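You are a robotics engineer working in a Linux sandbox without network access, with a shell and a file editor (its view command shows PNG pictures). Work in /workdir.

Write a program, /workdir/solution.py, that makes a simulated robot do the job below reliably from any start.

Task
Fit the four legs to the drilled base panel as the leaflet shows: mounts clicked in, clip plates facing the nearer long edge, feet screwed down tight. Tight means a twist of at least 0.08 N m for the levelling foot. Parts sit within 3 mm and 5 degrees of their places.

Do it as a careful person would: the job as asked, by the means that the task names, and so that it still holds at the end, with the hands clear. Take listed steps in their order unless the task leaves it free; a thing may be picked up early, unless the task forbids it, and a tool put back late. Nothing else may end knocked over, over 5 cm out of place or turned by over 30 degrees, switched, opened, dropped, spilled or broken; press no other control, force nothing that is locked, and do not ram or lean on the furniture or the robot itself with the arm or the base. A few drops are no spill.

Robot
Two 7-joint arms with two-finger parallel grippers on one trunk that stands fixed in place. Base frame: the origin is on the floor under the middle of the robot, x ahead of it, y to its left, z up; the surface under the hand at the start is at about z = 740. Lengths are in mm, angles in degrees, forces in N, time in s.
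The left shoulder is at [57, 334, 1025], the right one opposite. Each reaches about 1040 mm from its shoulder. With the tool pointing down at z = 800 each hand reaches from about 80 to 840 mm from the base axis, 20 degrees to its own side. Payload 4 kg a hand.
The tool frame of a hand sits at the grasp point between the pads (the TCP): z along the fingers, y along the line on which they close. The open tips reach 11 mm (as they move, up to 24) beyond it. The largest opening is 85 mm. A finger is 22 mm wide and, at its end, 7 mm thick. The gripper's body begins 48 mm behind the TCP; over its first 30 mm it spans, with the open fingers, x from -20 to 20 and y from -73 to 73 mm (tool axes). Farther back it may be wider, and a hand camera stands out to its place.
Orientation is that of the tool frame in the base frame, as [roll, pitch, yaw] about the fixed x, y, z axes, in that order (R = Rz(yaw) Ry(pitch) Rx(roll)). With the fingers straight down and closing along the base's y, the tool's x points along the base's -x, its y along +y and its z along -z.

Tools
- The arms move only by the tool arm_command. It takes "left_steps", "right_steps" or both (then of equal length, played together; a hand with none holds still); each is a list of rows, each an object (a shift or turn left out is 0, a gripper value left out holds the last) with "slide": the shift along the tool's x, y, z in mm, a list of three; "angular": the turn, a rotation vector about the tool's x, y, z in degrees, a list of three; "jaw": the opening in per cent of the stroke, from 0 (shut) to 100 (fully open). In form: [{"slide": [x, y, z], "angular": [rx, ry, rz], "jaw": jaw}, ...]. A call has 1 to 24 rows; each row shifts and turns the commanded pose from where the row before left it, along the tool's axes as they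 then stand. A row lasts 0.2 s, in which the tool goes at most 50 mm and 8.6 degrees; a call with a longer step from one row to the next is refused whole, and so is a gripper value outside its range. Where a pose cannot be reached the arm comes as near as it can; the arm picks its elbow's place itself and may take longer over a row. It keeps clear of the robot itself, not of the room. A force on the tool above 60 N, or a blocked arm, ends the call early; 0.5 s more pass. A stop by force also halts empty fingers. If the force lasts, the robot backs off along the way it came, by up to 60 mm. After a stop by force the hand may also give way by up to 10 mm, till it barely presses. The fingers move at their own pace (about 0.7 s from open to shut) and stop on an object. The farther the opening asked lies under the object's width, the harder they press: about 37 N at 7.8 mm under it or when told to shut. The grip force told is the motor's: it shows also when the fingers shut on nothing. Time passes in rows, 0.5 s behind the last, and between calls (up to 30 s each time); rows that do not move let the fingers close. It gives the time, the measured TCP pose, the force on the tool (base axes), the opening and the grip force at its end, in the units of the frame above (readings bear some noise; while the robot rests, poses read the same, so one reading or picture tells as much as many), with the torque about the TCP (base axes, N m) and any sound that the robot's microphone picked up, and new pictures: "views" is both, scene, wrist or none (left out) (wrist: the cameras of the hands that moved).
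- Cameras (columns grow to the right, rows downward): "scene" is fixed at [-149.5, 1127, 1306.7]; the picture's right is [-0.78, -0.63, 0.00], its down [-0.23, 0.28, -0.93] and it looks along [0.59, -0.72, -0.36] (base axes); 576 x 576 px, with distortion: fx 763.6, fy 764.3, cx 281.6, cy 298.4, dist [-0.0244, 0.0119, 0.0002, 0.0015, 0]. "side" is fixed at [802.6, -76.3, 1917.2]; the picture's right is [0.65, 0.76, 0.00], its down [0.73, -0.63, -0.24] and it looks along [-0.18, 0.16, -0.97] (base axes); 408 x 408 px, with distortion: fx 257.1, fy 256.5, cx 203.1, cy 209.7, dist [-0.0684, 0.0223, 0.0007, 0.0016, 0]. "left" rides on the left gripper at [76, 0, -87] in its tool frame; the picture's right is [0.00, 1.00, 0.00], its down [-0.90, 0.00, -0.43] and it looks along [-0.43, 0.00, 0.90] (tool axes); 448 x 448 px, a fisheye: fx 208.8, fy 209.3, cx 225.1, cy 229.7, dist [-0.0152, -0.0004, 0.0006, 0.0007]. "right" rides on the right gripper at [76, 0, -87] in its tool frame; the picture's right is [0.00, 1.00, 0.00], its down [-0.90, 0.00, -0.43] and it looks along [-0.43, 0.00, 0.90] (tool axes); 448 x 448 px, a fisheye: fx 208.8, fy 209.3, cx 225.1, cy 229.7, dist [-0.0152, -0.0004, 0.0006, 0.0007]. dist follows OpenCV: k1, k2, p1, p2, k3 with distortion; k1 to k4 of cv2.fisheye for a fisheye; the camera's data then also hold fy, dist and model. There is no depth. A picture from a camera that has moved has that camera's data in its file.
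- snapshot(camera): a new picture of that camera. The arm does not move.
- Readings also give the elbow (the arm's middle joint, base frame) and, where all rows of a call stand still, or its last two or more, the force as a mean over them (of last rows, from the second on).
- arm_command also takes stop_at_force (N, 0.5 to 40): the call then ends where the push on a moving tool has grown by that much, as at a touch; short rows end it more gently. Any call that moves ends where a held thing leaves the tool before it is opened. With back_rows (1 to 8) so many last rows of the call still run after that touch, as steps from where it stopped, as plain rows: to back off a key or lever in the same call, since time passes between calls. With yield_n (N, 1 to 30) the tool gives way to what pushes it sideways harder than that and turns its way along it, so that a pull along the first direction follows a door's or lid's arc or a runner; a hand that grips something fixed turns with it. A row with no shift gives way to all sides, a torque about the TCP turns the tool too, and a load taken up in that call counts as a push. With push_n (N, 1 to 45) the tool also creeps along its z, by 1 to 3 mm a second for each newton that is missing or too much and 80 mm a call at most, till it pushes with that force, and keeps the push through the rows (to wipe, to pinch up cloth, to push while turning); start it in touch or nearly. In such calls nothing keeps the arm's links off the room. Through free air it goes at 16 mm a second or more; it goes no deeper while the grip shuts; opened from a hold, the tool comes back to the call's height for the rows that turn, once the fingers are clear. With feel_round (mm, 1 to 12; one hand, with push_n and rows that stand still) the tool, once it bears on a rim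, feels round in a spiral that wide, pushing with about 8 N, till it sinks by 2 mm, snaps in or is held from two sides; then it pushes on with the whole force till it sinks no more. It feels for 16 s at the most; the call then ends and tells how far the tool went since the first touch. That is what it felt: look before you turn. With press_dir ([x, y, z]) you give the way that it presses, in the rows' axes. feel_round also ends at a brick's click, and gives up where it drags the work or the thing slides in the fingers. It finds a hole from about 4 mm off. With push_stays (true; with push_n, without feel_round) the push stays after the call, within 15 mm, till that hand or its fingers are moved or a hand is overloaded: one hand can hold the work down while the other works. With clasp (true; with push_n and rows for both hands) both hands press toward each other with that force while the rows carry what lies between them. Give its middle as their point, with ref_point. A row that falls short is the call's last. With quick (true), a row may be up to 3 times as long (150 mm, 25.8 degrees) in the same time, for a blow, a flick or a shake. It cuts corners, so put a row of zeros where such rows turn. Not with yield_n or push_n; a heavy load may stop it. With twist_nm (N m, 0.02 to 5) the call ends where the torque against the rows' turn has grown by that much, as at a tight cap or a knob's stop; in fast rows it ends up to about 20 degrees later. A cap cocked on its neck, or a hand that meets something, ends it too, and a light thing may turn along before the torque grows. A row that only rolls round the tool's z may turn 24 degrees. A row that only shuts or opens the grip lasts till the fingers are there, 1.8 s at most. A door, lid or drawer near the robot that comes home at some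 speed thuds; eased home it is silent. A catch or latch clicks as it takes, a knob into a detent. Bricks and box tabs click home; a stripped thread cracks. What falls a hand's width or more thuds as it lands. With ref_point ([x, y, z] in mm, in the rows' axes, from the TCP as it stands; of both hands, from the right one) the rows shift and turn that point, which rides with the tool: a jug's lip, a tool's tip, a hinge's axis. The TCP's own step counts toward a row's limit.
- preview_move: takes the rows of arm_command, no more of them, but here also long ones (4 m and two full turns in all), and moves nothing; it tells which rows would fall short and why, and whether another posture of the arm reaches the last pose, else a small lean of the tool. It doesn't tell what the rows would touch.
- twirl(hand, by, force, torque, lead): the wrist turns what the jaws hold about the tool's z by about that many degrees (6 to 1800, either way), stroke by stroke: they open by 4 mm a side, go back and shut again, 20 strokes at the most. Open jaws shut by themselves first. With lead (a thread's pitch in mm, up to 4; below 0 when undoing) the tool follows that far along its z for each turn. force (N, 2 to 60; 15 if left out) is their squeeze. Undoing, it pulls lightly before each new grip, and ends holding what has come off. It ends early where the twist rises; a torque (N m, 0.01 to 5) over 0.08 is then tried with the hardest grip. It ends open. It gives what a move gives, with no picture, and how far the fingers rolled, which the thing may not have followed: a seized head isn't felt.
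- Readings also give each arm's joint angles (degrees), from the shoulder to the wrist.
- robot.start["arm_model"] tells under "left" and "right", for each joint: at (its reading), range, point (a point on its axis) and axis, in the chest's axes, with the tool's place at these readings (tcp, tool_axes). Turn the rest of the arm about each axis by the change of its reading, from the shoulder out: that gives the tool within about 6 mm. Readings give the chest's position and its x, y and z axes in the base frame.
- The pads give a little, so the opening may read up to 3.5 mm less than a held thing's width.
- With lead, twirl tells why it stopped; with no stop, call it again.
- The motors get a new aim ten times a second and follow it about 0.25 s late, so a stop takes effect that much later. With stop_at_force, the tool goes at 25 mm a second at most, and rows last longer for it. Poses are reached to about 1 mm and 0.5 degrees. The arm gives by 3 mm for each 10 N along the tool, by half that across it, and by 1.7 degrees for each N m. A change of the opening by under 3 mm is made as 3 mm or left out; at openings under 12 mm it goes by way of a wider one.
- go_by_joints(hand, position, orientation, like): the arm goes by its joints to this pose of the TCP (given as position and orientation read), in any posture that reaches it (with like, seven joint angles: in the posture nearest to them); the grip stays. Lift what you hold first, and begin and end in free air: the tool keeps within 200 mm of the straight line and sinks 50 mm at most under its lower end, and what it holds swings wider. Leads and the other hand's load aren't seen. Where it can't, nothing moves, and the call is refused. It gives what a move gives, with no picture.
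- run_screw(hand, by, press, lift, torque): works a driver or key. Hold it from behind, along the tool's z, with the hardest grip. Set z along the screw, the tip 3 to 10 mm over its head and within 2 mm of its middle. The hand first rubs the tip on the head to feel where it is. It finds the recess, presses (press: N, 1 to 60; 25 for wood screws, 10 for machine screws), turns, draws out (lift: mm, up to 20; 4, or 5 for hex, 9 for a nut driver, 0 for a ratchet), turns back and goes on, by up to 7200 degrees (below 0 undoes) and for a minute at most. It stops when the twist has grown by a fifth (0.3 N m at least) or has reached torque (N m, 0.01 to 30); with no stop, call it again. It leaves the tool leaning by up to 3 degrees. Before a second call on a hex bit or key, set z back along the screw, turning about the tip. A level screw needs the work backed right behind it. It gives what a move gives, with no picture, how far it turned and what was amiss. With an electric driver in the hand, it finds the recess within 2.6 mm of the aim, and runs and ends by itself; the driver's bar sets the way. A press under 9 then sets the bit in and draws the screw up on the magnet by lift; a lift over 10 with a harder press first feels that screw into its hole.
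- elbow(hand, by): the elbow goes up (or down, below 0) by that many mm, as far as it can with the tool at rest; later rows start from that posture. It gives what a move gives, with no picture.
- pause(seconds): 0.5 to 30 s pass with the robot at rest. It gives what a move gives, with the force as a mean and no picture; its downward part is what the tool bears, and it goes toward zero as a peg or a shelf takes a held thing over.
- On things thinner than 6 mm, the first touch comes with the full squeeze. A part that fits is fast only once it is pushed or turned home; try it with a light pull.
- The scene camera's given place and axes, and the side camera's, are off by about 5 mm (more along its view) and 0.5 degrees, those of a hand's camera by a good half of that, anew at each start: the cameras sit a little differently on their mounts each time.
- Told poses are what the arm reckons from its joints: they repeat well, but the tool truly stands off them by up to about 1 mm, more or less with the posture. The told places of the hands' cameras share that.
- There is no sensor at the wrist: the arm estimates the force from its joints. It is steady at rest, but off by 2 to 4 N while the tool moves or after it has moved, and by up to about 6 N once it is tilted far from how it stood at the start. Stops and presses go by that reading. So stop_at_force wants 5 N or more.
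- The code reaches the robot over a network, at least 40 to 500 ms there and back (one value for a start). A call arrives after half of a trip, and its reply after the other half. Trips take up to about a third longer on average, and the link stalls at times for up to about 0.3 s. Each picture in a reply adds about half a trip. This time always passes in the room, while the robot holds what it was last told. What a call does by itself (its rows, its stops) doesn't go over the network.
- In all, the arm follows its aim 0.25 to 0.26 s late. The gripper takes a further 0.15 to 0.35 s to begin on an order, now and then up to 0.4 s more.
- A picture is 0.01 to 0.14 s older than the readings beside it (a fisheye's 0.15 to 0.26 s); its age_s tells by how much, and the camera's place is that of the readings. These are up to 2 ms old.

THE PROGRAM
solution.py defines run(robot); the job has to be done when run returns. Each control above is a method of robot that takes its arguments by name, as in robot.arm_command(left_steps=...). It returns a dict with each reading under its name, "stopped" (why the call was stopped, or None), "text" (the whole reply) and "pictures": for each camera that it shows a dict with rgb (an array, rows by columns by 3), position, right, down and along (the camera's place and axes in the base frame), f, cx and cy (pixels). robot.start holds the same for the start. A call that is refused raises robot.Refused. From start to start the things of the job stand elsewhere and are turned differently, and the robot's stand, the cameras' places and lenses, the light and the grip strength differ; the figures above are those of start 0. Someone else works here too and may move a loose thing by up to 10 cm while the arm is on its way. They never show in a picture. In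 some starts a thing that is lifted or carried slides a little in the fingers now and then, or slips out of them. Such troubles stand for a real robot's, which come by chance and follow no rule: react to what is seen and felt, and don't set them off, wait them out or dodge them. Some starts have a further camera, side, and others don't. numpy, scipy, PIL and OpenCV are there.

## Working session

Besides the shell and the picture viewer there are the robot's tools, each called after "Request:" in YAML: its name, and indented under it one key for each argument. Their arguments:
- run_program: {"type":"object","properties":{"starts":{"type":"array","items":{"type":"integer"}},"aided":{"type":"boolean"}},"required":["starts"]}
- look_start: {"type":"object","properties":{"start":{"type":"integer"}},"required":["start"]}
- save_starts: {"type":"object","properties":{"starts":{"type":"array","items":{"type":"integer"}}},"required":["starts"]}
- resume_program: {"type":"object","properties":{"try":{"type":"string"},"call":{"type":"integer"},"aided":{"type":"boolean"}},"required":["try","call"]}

Start 0 reads:
time: 0.0
left_position: [462.1, 285.8, 1075.7]
left_orientation: [180.0, 0.1, -180.0]
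left_wrist_force: [0.0, 0.0, 0.0]
left_ft_torque: [0.0, 0.0, 0.0]
left_finger_gap: 85.1
left_finger_force: 0.0
left_joint angles: [-38.2, 25.4, -67.9, 84.8, 23.5, 85.4, 150.5]
left_elbow: [192.2, 446.1, 1407.0]
right_position: [425.5, -174.9, 1062.6]
right_orientation: [-180.0, 0.0, -180.0]
right_wrist_force: [0.0, 0.0, 0.0]
right_ft_torque: [0.0, 0.0, 0.0]
right_finger_gap: 85.1
right_finger_force: 0.1
right_joint angles: [-11.3, 17.4, -46.0, 88.3, 12.7, 79.6, 144.3]
right_elbow: [178.1, -361.1, 1427.9]
chest position: [0.1, -0.2, 1024.7]
chest axes: [[1.0, -0.0002, 0.0], [0.0002, 1.0, 0.0], [0.0, 0.0, 1.0]]
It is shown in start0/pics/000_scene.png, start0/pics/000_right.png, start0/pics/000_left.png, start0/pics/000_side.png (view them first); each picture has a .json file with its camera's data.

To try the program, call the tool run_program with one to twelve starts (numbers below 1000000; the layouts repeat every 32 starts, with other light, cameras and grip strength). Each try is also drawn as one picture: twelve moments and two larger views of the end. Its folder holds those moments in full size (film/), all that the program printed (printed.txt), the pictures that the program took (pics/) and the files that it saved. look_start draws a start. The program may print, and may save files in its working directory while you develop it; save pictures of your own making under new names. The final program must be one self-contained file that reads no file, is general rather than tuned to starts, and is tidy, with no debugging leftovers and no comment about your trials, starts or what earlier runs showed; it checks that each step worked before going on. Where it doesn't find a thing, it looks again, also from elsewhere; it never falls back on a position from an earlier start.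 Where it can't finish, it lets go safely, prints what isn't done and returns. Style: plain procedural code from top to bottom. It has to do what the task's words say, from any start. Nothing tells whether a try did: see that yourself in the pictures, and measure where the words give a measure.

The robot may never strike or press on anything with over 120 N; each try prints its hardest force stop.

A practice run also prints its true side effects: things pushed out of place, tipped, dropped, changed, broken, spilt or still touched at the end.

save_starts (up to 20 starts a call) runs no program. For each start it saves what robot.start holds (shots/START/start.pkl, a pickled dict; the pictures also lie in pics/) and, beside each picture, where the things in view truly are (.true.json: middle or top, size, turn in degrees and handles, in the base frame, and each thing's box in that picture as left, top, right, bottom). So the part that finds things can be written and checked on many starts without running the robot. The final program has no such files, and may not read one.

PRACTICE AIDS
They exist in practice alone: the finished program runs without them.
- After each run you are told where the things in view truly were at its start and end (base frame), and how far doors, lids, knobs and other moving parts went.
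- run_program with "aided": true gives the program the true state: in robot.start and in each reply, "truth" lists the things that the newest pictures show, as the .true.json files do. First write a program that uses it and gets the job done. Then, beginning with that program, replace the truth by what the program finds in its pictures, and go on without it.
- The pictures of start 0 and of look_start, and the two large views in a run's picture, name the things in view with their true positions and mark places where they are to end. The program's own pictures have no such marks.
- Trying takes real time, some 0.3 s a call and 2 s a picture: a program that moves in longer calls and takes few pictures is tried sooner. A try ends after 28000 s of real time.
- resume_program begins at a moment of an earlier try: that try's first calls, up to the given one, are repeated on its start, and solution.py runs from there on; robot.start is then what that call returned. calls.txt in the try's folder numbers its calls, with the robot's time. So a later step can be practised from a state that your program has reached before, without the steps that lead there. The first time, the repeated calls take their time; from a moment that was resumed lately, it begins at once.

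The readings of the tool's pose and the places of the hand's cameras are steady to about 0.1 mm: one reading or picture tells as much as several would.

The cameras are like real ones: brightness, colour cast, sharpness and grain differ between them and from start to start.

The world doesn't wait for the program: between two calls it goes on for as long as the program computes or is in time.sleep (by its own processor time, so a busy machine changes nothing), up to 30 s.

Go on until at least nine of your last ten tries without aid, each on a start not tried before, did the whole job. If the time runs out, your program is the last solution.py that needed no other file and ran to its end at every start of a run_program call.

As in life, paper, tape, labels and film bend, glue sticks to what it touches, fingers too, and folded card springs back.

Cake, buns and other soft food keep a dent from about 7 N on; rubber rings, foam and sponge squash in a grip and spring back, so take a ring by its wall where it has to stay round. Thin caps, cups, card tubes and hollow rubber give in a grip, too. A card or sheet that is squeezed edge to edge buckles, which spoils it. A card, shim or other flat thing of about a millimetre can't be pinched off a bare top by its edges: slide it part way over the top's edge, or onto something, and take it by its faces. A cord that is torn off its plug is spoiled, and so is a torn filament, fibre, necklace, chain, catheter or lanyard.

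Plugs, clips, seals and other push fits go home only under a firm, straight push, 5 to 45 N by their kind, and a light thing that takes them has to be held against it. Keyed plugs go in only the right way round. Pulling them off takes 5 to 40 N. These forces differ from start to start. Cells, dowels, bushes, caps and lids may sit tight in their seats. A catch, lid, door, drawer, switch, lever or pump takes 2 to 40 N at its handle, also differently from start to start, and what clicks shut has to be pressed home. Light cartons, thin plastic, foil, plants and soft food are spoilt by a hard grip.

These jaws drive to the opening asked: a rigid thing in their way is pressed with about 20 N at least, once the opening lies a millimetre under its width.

```bash
cd /workdir; ls -laR . | head -50; cat start0/pics/*.json; nproc; free -g; python3 -c "import cv2, numpy, scipy; print(cv2.__version__, numpy.__version__, scipy.__version__)"
```

```text
.:
total 16
drwxr-xr-x  4 agent agent 4096 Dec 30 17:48 .
drwxr-xr-x 22 root  root  4096 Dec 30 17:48 ..
drwxr-xr-x  2 agent agent 4096 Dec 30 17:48 pics
drwxr-xr-x  3 agent agent 4096 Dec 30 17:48 start0

./pics:
total 8
drwxr-xr-x 2 agent agent 4096 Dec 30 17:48 .
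drwxr-xr-x 4 agent agent 4096 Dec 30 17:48 ..

./start0:
total 12
drwxr-xr-x 3 agent agent 4096 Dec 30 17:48 .
drwxr-xr-x 4 agent agent 4096 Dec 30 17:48 ..
drwxr-xr-x 2 agent agent 4096 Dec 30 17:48 pics

./start0/pics:
total 1408
drwxr-xr-x 2 agent agent   4096 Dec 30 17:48 .
drwxr-xr-x 3 agent agent   4096 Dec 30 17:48 ..
-rw-r--r-- 1 agent agent    271 Jan  1  1970 000_left.json
-rw-r--r-- 1 agent agent 298711 Jan  1  1970 000_left.png
-rw-r--r-- 1 agent agent    271 Jan  1  1970 000_right.json
-rw-r--r-- 1 agent agent 324330 Jan  1  1970 000_right.png
-rw-r--r-- 1 agent agent    277 Jan  1  1970 000_scene.json
-rw-r--r-- 1 agent agent 488008 Jan  1  1970 000_scene.png
-rw-r--r-- 1 agent agent    273 Jan  1  1970 000_side.json
-rw-r--r-- 1 agent agent 296301 Jan  1  1970 000_side.png
{"position": [384.5, 286.2, 1161.8], "right": [0.0026, 1.0, 0.0003], "down": [0.9023, -0.0025, 0.4312], "along": [0.4312, -0.0008, -0.9023], "f": 208.8, "cx": 225.1, "cy": 229.7, "fy": 209.3, "dist": [-0.0152, -0.0004, 0.0006, 0.0007], "model": "fisheye", "age_s": 0.171}{"position": [348.5, -176.2, 1149.2], "right": [0.0024, 1.0, 0.0009], "down": [0.9025, -0.0025, 0.4307], "along": [0.4307, -0.0002, -0.9025], "f": 208.8, "cx": 225.1, "cy": 229.7, "fy": 209.3, "dist": [-0.0152, -0.0004, 0.0006, 0.0007], "model": "fisheye", "age_s": 0.18}{"position": [-149.5, 1127.0, 1306.7], "right": [-0.7765, -0.6301, 0.0], "down": [-0.2272, 0.2799, -0.9328], "along": [0.5878, -0.7243, -0.3605], "f": 763.6, "cx": 281.6, "cy": 298.4, "fy": 764.3, "dist": [-0.0244, 0.0119, 0.0002, 0.0015, 0], "model": "radial", "age_s": 0.073}{"position": [802.6, -76.3, 1917.2], "right": [0.6542, 0.7563, 0.0], "down": [0.7336, -0.6345, -0.2434], "along": [-0.1841, 0.1592, -0.9699], "f": 257.1, "cx": 203.1, "cy": 209.7, "fy":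 256.5, "dist": [-0.0684, 0.0223, 0.0007, 0.0016, 0], "model": "radial", "age_s": 0.094}2
               total        used        free      shared  buff/cache   available
Mem:               3           0           3           0           0           3
Swap:              0           0           0
4.12.0 2.3.5 1.16.1
```

View /workdir/start0/pics/000_scene.png

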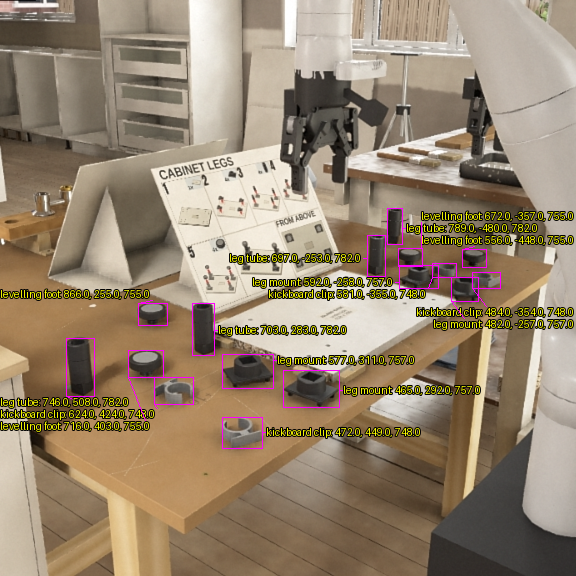

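View /workdir/start0/pics/000_right.png

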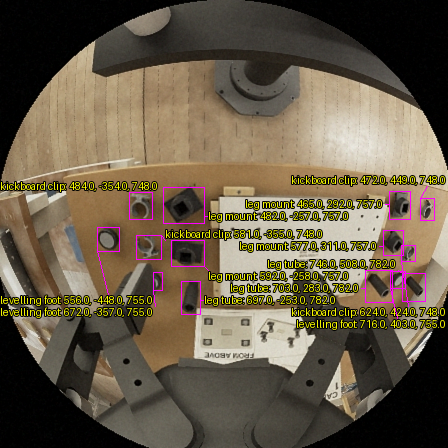

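View /workdir/start0/pics/000_left.png

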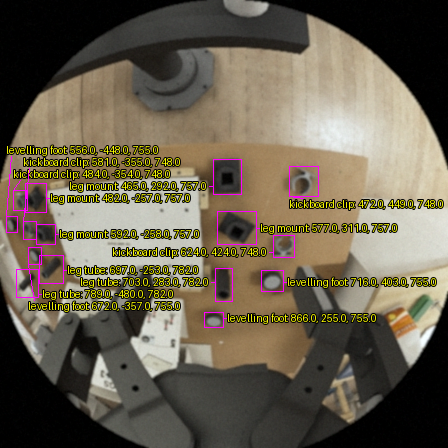

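View /workdir/start0/pics/000_side.png

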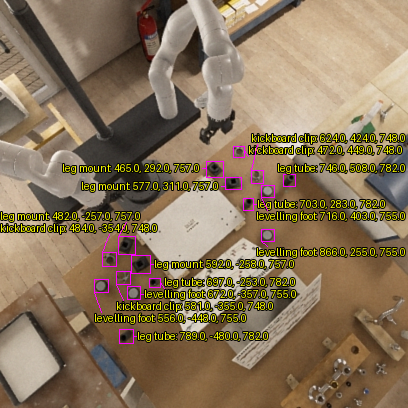

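Request:
save_starts:
  starts: [0,1,2,3,4,5,6,7,8,9,10,11,12,13,14,15]

```text
shots/0: start.pkl, pics/000_scene.true.json, pics/000_right.true.json, pics/000_left.true.json, pics/000_side.true.json
shots/1: start.pkl, pics/000_scene.true.json, pics/000_right.true.json, pics/000_left.true.json, pics/000_side.true.json
shots/2: start.pkl, pics/000_scene.true.json, pics/000_right.true.json, pics/000_left.true.json, pics/000_side.true.json
shots/3: start.pkl, pics/000_scene.true.json, pics/000_right.true.json, pics/000_left.true.json, pics/000_side.true.json
shots/4: start.pkl, pics/000_scene.true.json, pics/000_right.true.json, pics/000_left.true.json, pics/000_side.true.json
shots/5: start.pkl, pics/000_scene.true.json, pics/000_right.true.json, pics/000_left.true.json, pics/000_side.true.json
shots/6: start.pkl, pics/000_scene.true.json, pics/000_right.true.json, pics/000_left.true.json, pics/000_side.true.json
shots/7: start.pkl, pics/000_scene.true.json, pics/000_right.true.json, pics/000_left.true.json, pics/000_side.true.json
shots/8: start.pkl, pics/000_scene.true.json, pics/000_right.true.json, pics/000_left.true.json, pics/000_side.true.json
shots/9: start.pkl, pics/000_scene.true.json, pics/000_right.true.json, pics/000_left.true.json, pics/000_side.true.json
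shots/10: start.pkl, pics/000_scene.true.json, pics/000_right.true.json, pics/000_left.true.json, pics/000_side.true.json
shots/11: start.pkl, pics/000_scene.true.json, pics/000_right.true.json, pics/000_left.true.json, pics/000_side.true.json
shots/12: start.pkl, pics/000_scene.true.json, pics/000_right.true.json, pics/000_left.true.json, pics/000_side.true.json
shots/13: start.pkl, pics/000_scene.true.json, pics/000_right.true.json, pics/000_left.true.json, pics/000_side.true.json
shots/14: start.pkl, pics/000_scene.true.json, pics/000_right.true.json, pics/000_left.true.json, pics/000_side.true.json
shots/15: start.pkl, pics/000_scene.true.json, pics/000_right.true.json, pics/000_left.true.json, pics/000_side.true.json
```

```bash
cd /workdir; ls -la shots/0 shots/0/pics; cat shots/0/pics/000_scene.true.json; python3 -c "
import pickle
d=pickle.load(open('shots/0/start.pkl','rb'))
for k,v in d.items():
    if k=='pictures':
        for c,p in v.items(): print(c,{a:(b if a!='rgb' else b.shape) for a,b in p.items()})
    else: print(k,v)
"
```

```text
shots/0:
total 2656
drwxr-xr-x  3 agent agent    4096 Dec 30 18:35 .
drwxr-xr-x 18 agent agent    4096 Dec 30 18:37 ..
drwxr-xr-x  2 agent agent    4096 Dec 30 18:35 pics
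-rw-r--r--  1 agent agent 2704414 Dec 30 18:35 start.pkl

shots/0/pics:
total 1380
drwxr-xr-x 2 agent agent   4096 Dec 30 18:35 .
drwxr-xr-x 3 agent agent   4096 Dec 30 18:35 ..
-rw-r--r-- 1 agent agent    271 Jan  1  1970 000_left.json
-rw-r--r-- 1 agent agent 286361 Jan  1  1970 000_left.png
-rw-r--r-- 1 agent agent   2716 Jan  1  1970 000_left.true.json
-rw-r--r-- 1 agent agent    271 Jan  1  1970 000_right.json
-rw-r--r-- 1 agent agent 321160 Jan  1  1970 000_right.png
-rw-r--r-- 1 agent agent   2703 Jan  1  1970 000_right.true.json
-rw-r--r-- 1 agent agent    277 Jan  1  1970 000_scene.json
-rw-r--r-- 1 agent agent 473903 Jan  1  1970 000_scene.png
-rw-r--r-- 1 agent agent   2760 Jan  1  1970 000_scene.true.json
-rw-r--r-- 1 agent agent    273 Jan  1  1970 000_side.json
-rw-r--r-- 1 agent agent 283760 Jan  1  1970 000_side.png
-rw-r--r-- 1 agent agent   2761 Jan  1  1970 000_side.true.json
{"time_s": 0.0, "things": [{"name": "leg tube", "centre": [746.0, 508.0, 782.0], "size": [34.0, 34.0, 85.0], "yaw": -77.0, "tilt": 0, "foot_top_z": [740.0, 825.0], "box": [66, 338, 94, 396]}, {"name": "kickboard clip", "centre": [472.0, 449.0, 748.0], "size": [46.0, 49.0, 16.0], "yaw": -113.0, "tilt": 0, "foot_top_z": [740.0, 756.0], "box": [222, 417, 262, 448]}, {"name": "leg tube", "centre": [789.0, -480.0, 782.0], "size": [34.0, 34.0, 85.0], "yaw": -68.0, "tilt": 0, "foot_top_z": [740.0, 825.0], "box": [387, 208, 402, 244]}, {"name": "kickboard clip", "centre": [484.0, -354.0, 748.0], "size": [46.0, 49.0, 16.0], "yaw": -98.0, "tilt": 0, "foot_top_z": [740.0, 756.0], "box": [472, 272, 500, 288]}, {"name": "leg tube", "centre": [703.0, 283.0, 782.0], "size": [34.0, 34.0, 85.0], "yaw": -8.0, "tilt": 0, "foot_top_z": [740.0, 825.0], "box": [192, 303, 214, 355]}, {"name": "kickboard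 clip", "centre": [624.0, 424.0, 748.0], "size": [46.0, 49.0, 16.0], "yaw": 88.0, "tilt": 0, "foot_top_z": [740.0, 756.0], "box": [154, 377, 193, 404]}, {"name": "leg tube", "centre": [697.0, -253.0, 782.0], "size": [34.0, 34.0, 85.0], "yaw": -13.0, "tilt": 0, "foot_top_z": [740.0, 825.0], "box": [367, 235, 385, 276]}, {"name": "kickboard clip", "centre": [581.0, -355.0, 748.0], "size": [46.0, 49.0, 16.0], "yaw": 111.0, "tilt": 0, "foot_top_z": [740.0, 756.0], "box": [432, 263, 456, 277]}, {"name": "leg mount", "centre": [465.0, 292.0, 757.0], "size": [70.0, 52.0, 34.0], "yaw": -177.0, "tilt": 0, "foot_top_z": [740.0, 774.0], "box": [283, 370, 339, 407]}, {"name": "levelling foot", "centre": [716.0, 403.0, 755.0], "size": [54.0, 54.0, 30.0], "yaw": 165.0, "tilt": 0, "foot_top_z": [740.0, 770.0], "box": [128, 350, 163, 377]}, {"name": "leg mount", "centre": [482.0, -257.0, 757.0], "size": [70.0, 52.0, 34.0], "yaw": -60.0, "tilt": 0, "foot_top_z": [740.0, 774.0], "box": [451, 277, 478, 301]}, {"name": "levelling foot", "centre": [556.0, -448.0, 755.0], "size": [54.0, 54.0, 30.0], "yaw": -114.0, "tilt": 0, "foot_top_z": [740.0, 770.0], "box": [462, 249, 486, 267]}, {"name": "leg mount", "centre": [577.0, 311.0, 757.0], "size": [70.0, 52.0, 34.0], "yaw": -119.0, "tilt": 0, "foot_top_z": [740.0, 774.0], "box": [222, 354, 273, 388]}, {"name": "levelling foot", "centre": [866.0, 255.0, 755.0], "size": [54.0, 54.0, 30.0], "yaw": -106.0, "tilt": 0, "foot_top_z": [740.0, 770.0], "box": [138, 303, 167, 325]}, {"name": "leg mount", "centre": [592.0, -258.0, 757.0], "size": [70.0, 52.0, 34.0], "yaw": 81.0, "tilt": 0, "foot_top_z": [740.0, 774.0], "box": [399, 265, 438, 288]}, {"name": "levelling foot", "centre": [672.0, -357.0, 755.0], "size": [54.0, 54.0, 30.0], "yaw": -117.0, "tilt":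 0, "foot_top_z": [740.0, 770.0], "box": [398, 248, 422, 266]}]}stopped None
text time: 0.0
left_position: [462.1, 285.8, 1075.7]
left_orientation: [180.0, 0.1, -180.0]
left_wrist_force: [0.0, 0.0, 0.0]
left_ft_torque: [0.0, 0.0, 0.0]
left_finger_gap: 85.1
left_finger_force: 0.0
left_joint angles: [-38.2, 25.4, -67.9, 84.8, 23.5, 85.4, 150.5]
left_elbow: [192.2, 446.1, 1407.0]
right_position: [425.5, -174.9, 1062.6]
right_orientation: [-180.0, 0.0, -180.0]
right_wrist_force: [0.0, 0.0, 0.0]
right_ft_torque: [0.0, 0.0, 0.0]
right_finger_gap: 85.1
right_finger_force: 0.1
right_joint angles: [-11.3, 17.4, -46.0, 88.3, 12.7, 79.6, 144.3]
right_elbow: [178.1, -361.1, 1427.9]
chest position: [0.1, -0.2, 1024.7]
chest axes: [[1.0, -0.0002, 0.0], [0.0002, 1.0, 0.0], [0.0, 0.0, 1.0]]
time 0.0
left_position [462.1, 285.8, 1075.7]
left_orientation [180.0, 0.1, -180.0]
left_wrist_force [0.0, 0.0, 0.0]
left_ft_torque [0.0, 0.0, 0.0]
left_finger_gap 85.1
left_finger_force 0.0
left_joint angles [-38.2, 25.4, -67.9, 84.8, 23.5, 85.4, 150.5]
left_elbow [192.2, 446.1, 1407.0]
right_position [425.5, -174.9, 1062.6]
right_orientation [-180.0, 0.0, -180.0]
right_wrist_force [0.0, 0.0, 0.0]
right_ft_torque [0.0, 0.0, 0.0]
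right_finger_gap 85.1
right_finger_force 0.1
right_joint angles [-11.3, 17.4, -46.0, 88.3, 12.7, 79.6, 144.3]
right_elbow [178.1, -361.1, 1427.9]
chest position [0.1, -0.2, 1024.7]
chest axes [[1.0, -0.0002, 0.0], [0.0002, 1.0, 0.0], [0.0, 0.0, 1.0]]
scene {'position': array([-149.5, 1127. , 1306.7]), 'right': array([-0.7765, -0.6301,  0.    ]), 'down': array([-0.2272,  0.2799, -0.9328]), 'along': array([ 0.5878, -0.7243, -0.3605]), 'f': 763.6, 'cx': 281.6, 'cy': 298.4, 'fy': 764.3, 'dist': array([-0.0244,  0.0119,  0.0002,  0.0015,  0.    ]), 'model': 'radial', 'age_s': 0.073, 'rgb': (576, 576, 3)}
right {'position': array([ 348.5, -176.2, 1149.2]), 'right': array([2.4e-03, 1.0e+00, 9.0e-04]), 'down': array([ 0.9025, -0.0025,  0.4307]), 'along': array([ 4.307e-01, -2.000e-04, -9.025e-01]), 'f': 208.8, 'cx': 225.1, 'cy': 229.7, 'fy': 209.3, 'dist': array([-0.0152, -0.0004,  0.0006,  0.0007]), 'model': 'fisheye', 'age_s': 0.18, 'rgb': (448, 448, 3)}
left {'position': array([ 384.5,  286.2, 1161.8]), 'right': array([2.6e-03, 1.0e+00, 3.0e-04]), 'down': array([ 0.9023, -0.0025,  0.4312]), 'along': array([ 4.312e-01, -8.000e-04, -9.023e-01]), 'f': 208.8, 'cx': 225.1, 'cy': 229.7, 'fy': 209.3, 'dist': array([-0.0152, -0.0004,  0.0006,  0.0007]), 'model': 'fisheye', 'age_s': 0.171, 'rgb': (448, 448, 3)}
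side {'position': array([ 802.6,  -76.3, 1917.2]), 'right': array([0.6542, 0.7563, 0.    ]), 'down': array([ 0.7336, -0.6345, -0.2434]), 'along': array([-0.1841,  0.1592, -0.9699]), 'f': 257.1, 'cx': 203.1, 'cy': 209.7, 'fy': 256.5, 'dist': array([-0.0684,  0.0223,  0.0007,  0.0016,  0.    ]), 'model': 'radial', 'age_s': 0.094, 'rgb': (408, 408, 3)}
arm_model {'left': {'at': [-38.24, 25.4, -67.89, 84.77, 23.52, 85.44, 150.51], 'range': [[-175.0, 175.0], [-126.0, 126.0], [-175.0, 175.0], [2.0, 145.0], [-175.0, 175.0], [-117.0, 117.0], [-175.0, 175.0]], 'point': [[60.0, 330.0, -128.4], [56.7, 334.2, 0.0], [123.6, 395.1, 190.0], [191.8, 445.8, 382.6], [370.0, 338.3, 368.8], [461.8, 286.1, 360.5], [461.9, 286.0, 193.0]], 'axis': [[0.0, 0.0, -1.0], [-0.619, 0.7854, 0.0], [0.337, 0.2655, 0.9033], [0.4243, 0.8136, -0.3975], [0.8677, -0.4908, -0.0784], [0.4924, 0.8704, 0.0004], [0.0011, -0.0002, -1.0]], 'slides': [False, False, False, False, False, False, False], 'tcp': [462.0, 285.9, 51.0], 'tool_axes': [[-1.0, 0.0001, -0.0011], [0.0001, 1.0, -0.0002], [0.0011, -0.0002, -1.0]]}, 'right': {'at': [-11.26, 17.44, -46.02, 88.34, 12.67, 79.57, 144.25], 'range': [[-175.0, 175.0], [-126.0, 126.0], [-175.0, 175.0], [2.0, 145.0], [-175.0, 175.0], [-117.0, 117.0], [-175.0, 175.0]], 'point': [[60.0, -330.0, -128.4], [59.0, -335.3, 0.0], [119.6, -353.8, 200.7], [178.0, -361.0, 402.8], [341.0, -236.0, 366.5], [425.4, -175.0, 347.4], [425.4, -174.8, 180.0]], 'axis': [[0.0, 0.0, 1.0], [0.1952, 0.9808, 0.0], [-0.294, 0.0585, -0.954], [-0.5377, 0.8151, 0.2157], [-0.7984, -0.5744, 0.1805], [-0.584, 0.8117, 0.0], [-0.0004, -0.0004, 1.0]], 'slides': [False, False, False, False, False, False, False], 'tcp': [425.5, -174.8, 37.9], 'tool_axes': [[-1.0, 0.0002, -0.0004], [0.0002, 1.0, 0.0004], [0.0004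, 0.0004, -1.0]]}}
```

Request:
save_starts:
  starts: [16,17,18,19,20,21,22,23,24,25,26,27,28,29,30,31]

```text
shots/16: start.pkl, pics/000_scene.true.json, pics/000_right.true.json, pics/000_left.true.json, pics/000_side.true.json
shots/17: start.pkl, pics/000_scene.true.json, pics/000_right.true.json, pics/000_left.true.json, pics/000_side.true.json
shots/18: start.pkl, pics/000_scene.true.json, pics/000_right.true.json, pics/000_left.true.json, pics/000_side.true.json
shots/19: start.pkl, pics/000_scene.true.json, pics/000_right.true.json, pics/000_left.true.json, pics/000_side.true.json
shots/20: start.pkl, pics/000_scene.true.json, pics/000_right.true.json, pics/000_left.true.json, pics/000_side.true.json
shots/21: start.pkl, pics/000_scene.true.json, pics/000_right.true.json, pics/000_left.true.json, pics/000_side.true.json
shots/22: start.pkl, pics/000_scene.true.json, pics/000_right.true.json, pics/000_left.true.json, pics/000_side.true.json
shots/23: start.pkl, pics/000_scene.true.json, pics/000_right.true.json, pics/000_left.true.json, pics/000_side.true.json
shots/24: start.pkl, pics/000_scene.true.json, pics/000_right.true.json, pics/000_left.true.json, pics/000_side.true.json
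shots/25: start.pkl, pics/000_scene.true.json, pics/000_right.true.json, pics/000_left.true.json, pics/000_side.true.json
shots/26: start.pkl, pics/000_scene.true.json, pics/000_right.true.json, pics/000_left.true.json, pics/000_side.true.json
shots/27: start.pkl, pics/000_scene.true.json, pics/000_right.true.json, pics/000_left.true.json, pics/000_side.true.json
shots/28: start.pkl, pics/000_scene.true.json, pics/000_right.true.json, pics/000_left.true.json, pics/000_side.true.json
shots/29: start.pkl, pics/000_scene.true.json, pics/000_right.true.json, pics/000_left.true.json, pics/000_side.true.json
shots/30: start.pkl, pics/000_scene.true.json, pics/000_right.true.json, pics/000_left.true.json, pics/000_side.true.json
shots/31: start.pkl, pics/000_scene.true.json, pics/000_right.true.json, pics/000_left.true.json, pics/000_side.true.json
```

```bash
cd /workdir; mkdir -p v; python3 -c "
from PIL import Image
im=Image.open('shots/0/pics/000_scene.png'); im.crop((40,130,520,460)).resize((1440,990),Image.LANCZOS).save('v/a.png')
ims=[Image.open(f'shots/{i}/pics/000_scene.png').resize((400,400),Image.LANCZOS) for i in range(16)]
W=Image.new('RGB',(1600,1600))
for i,m in enumerate(ims): W.paste(m,((i%4)*400,(i//4)*400))
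W.save('v/b.png')
"
```

```text
(no output)
```

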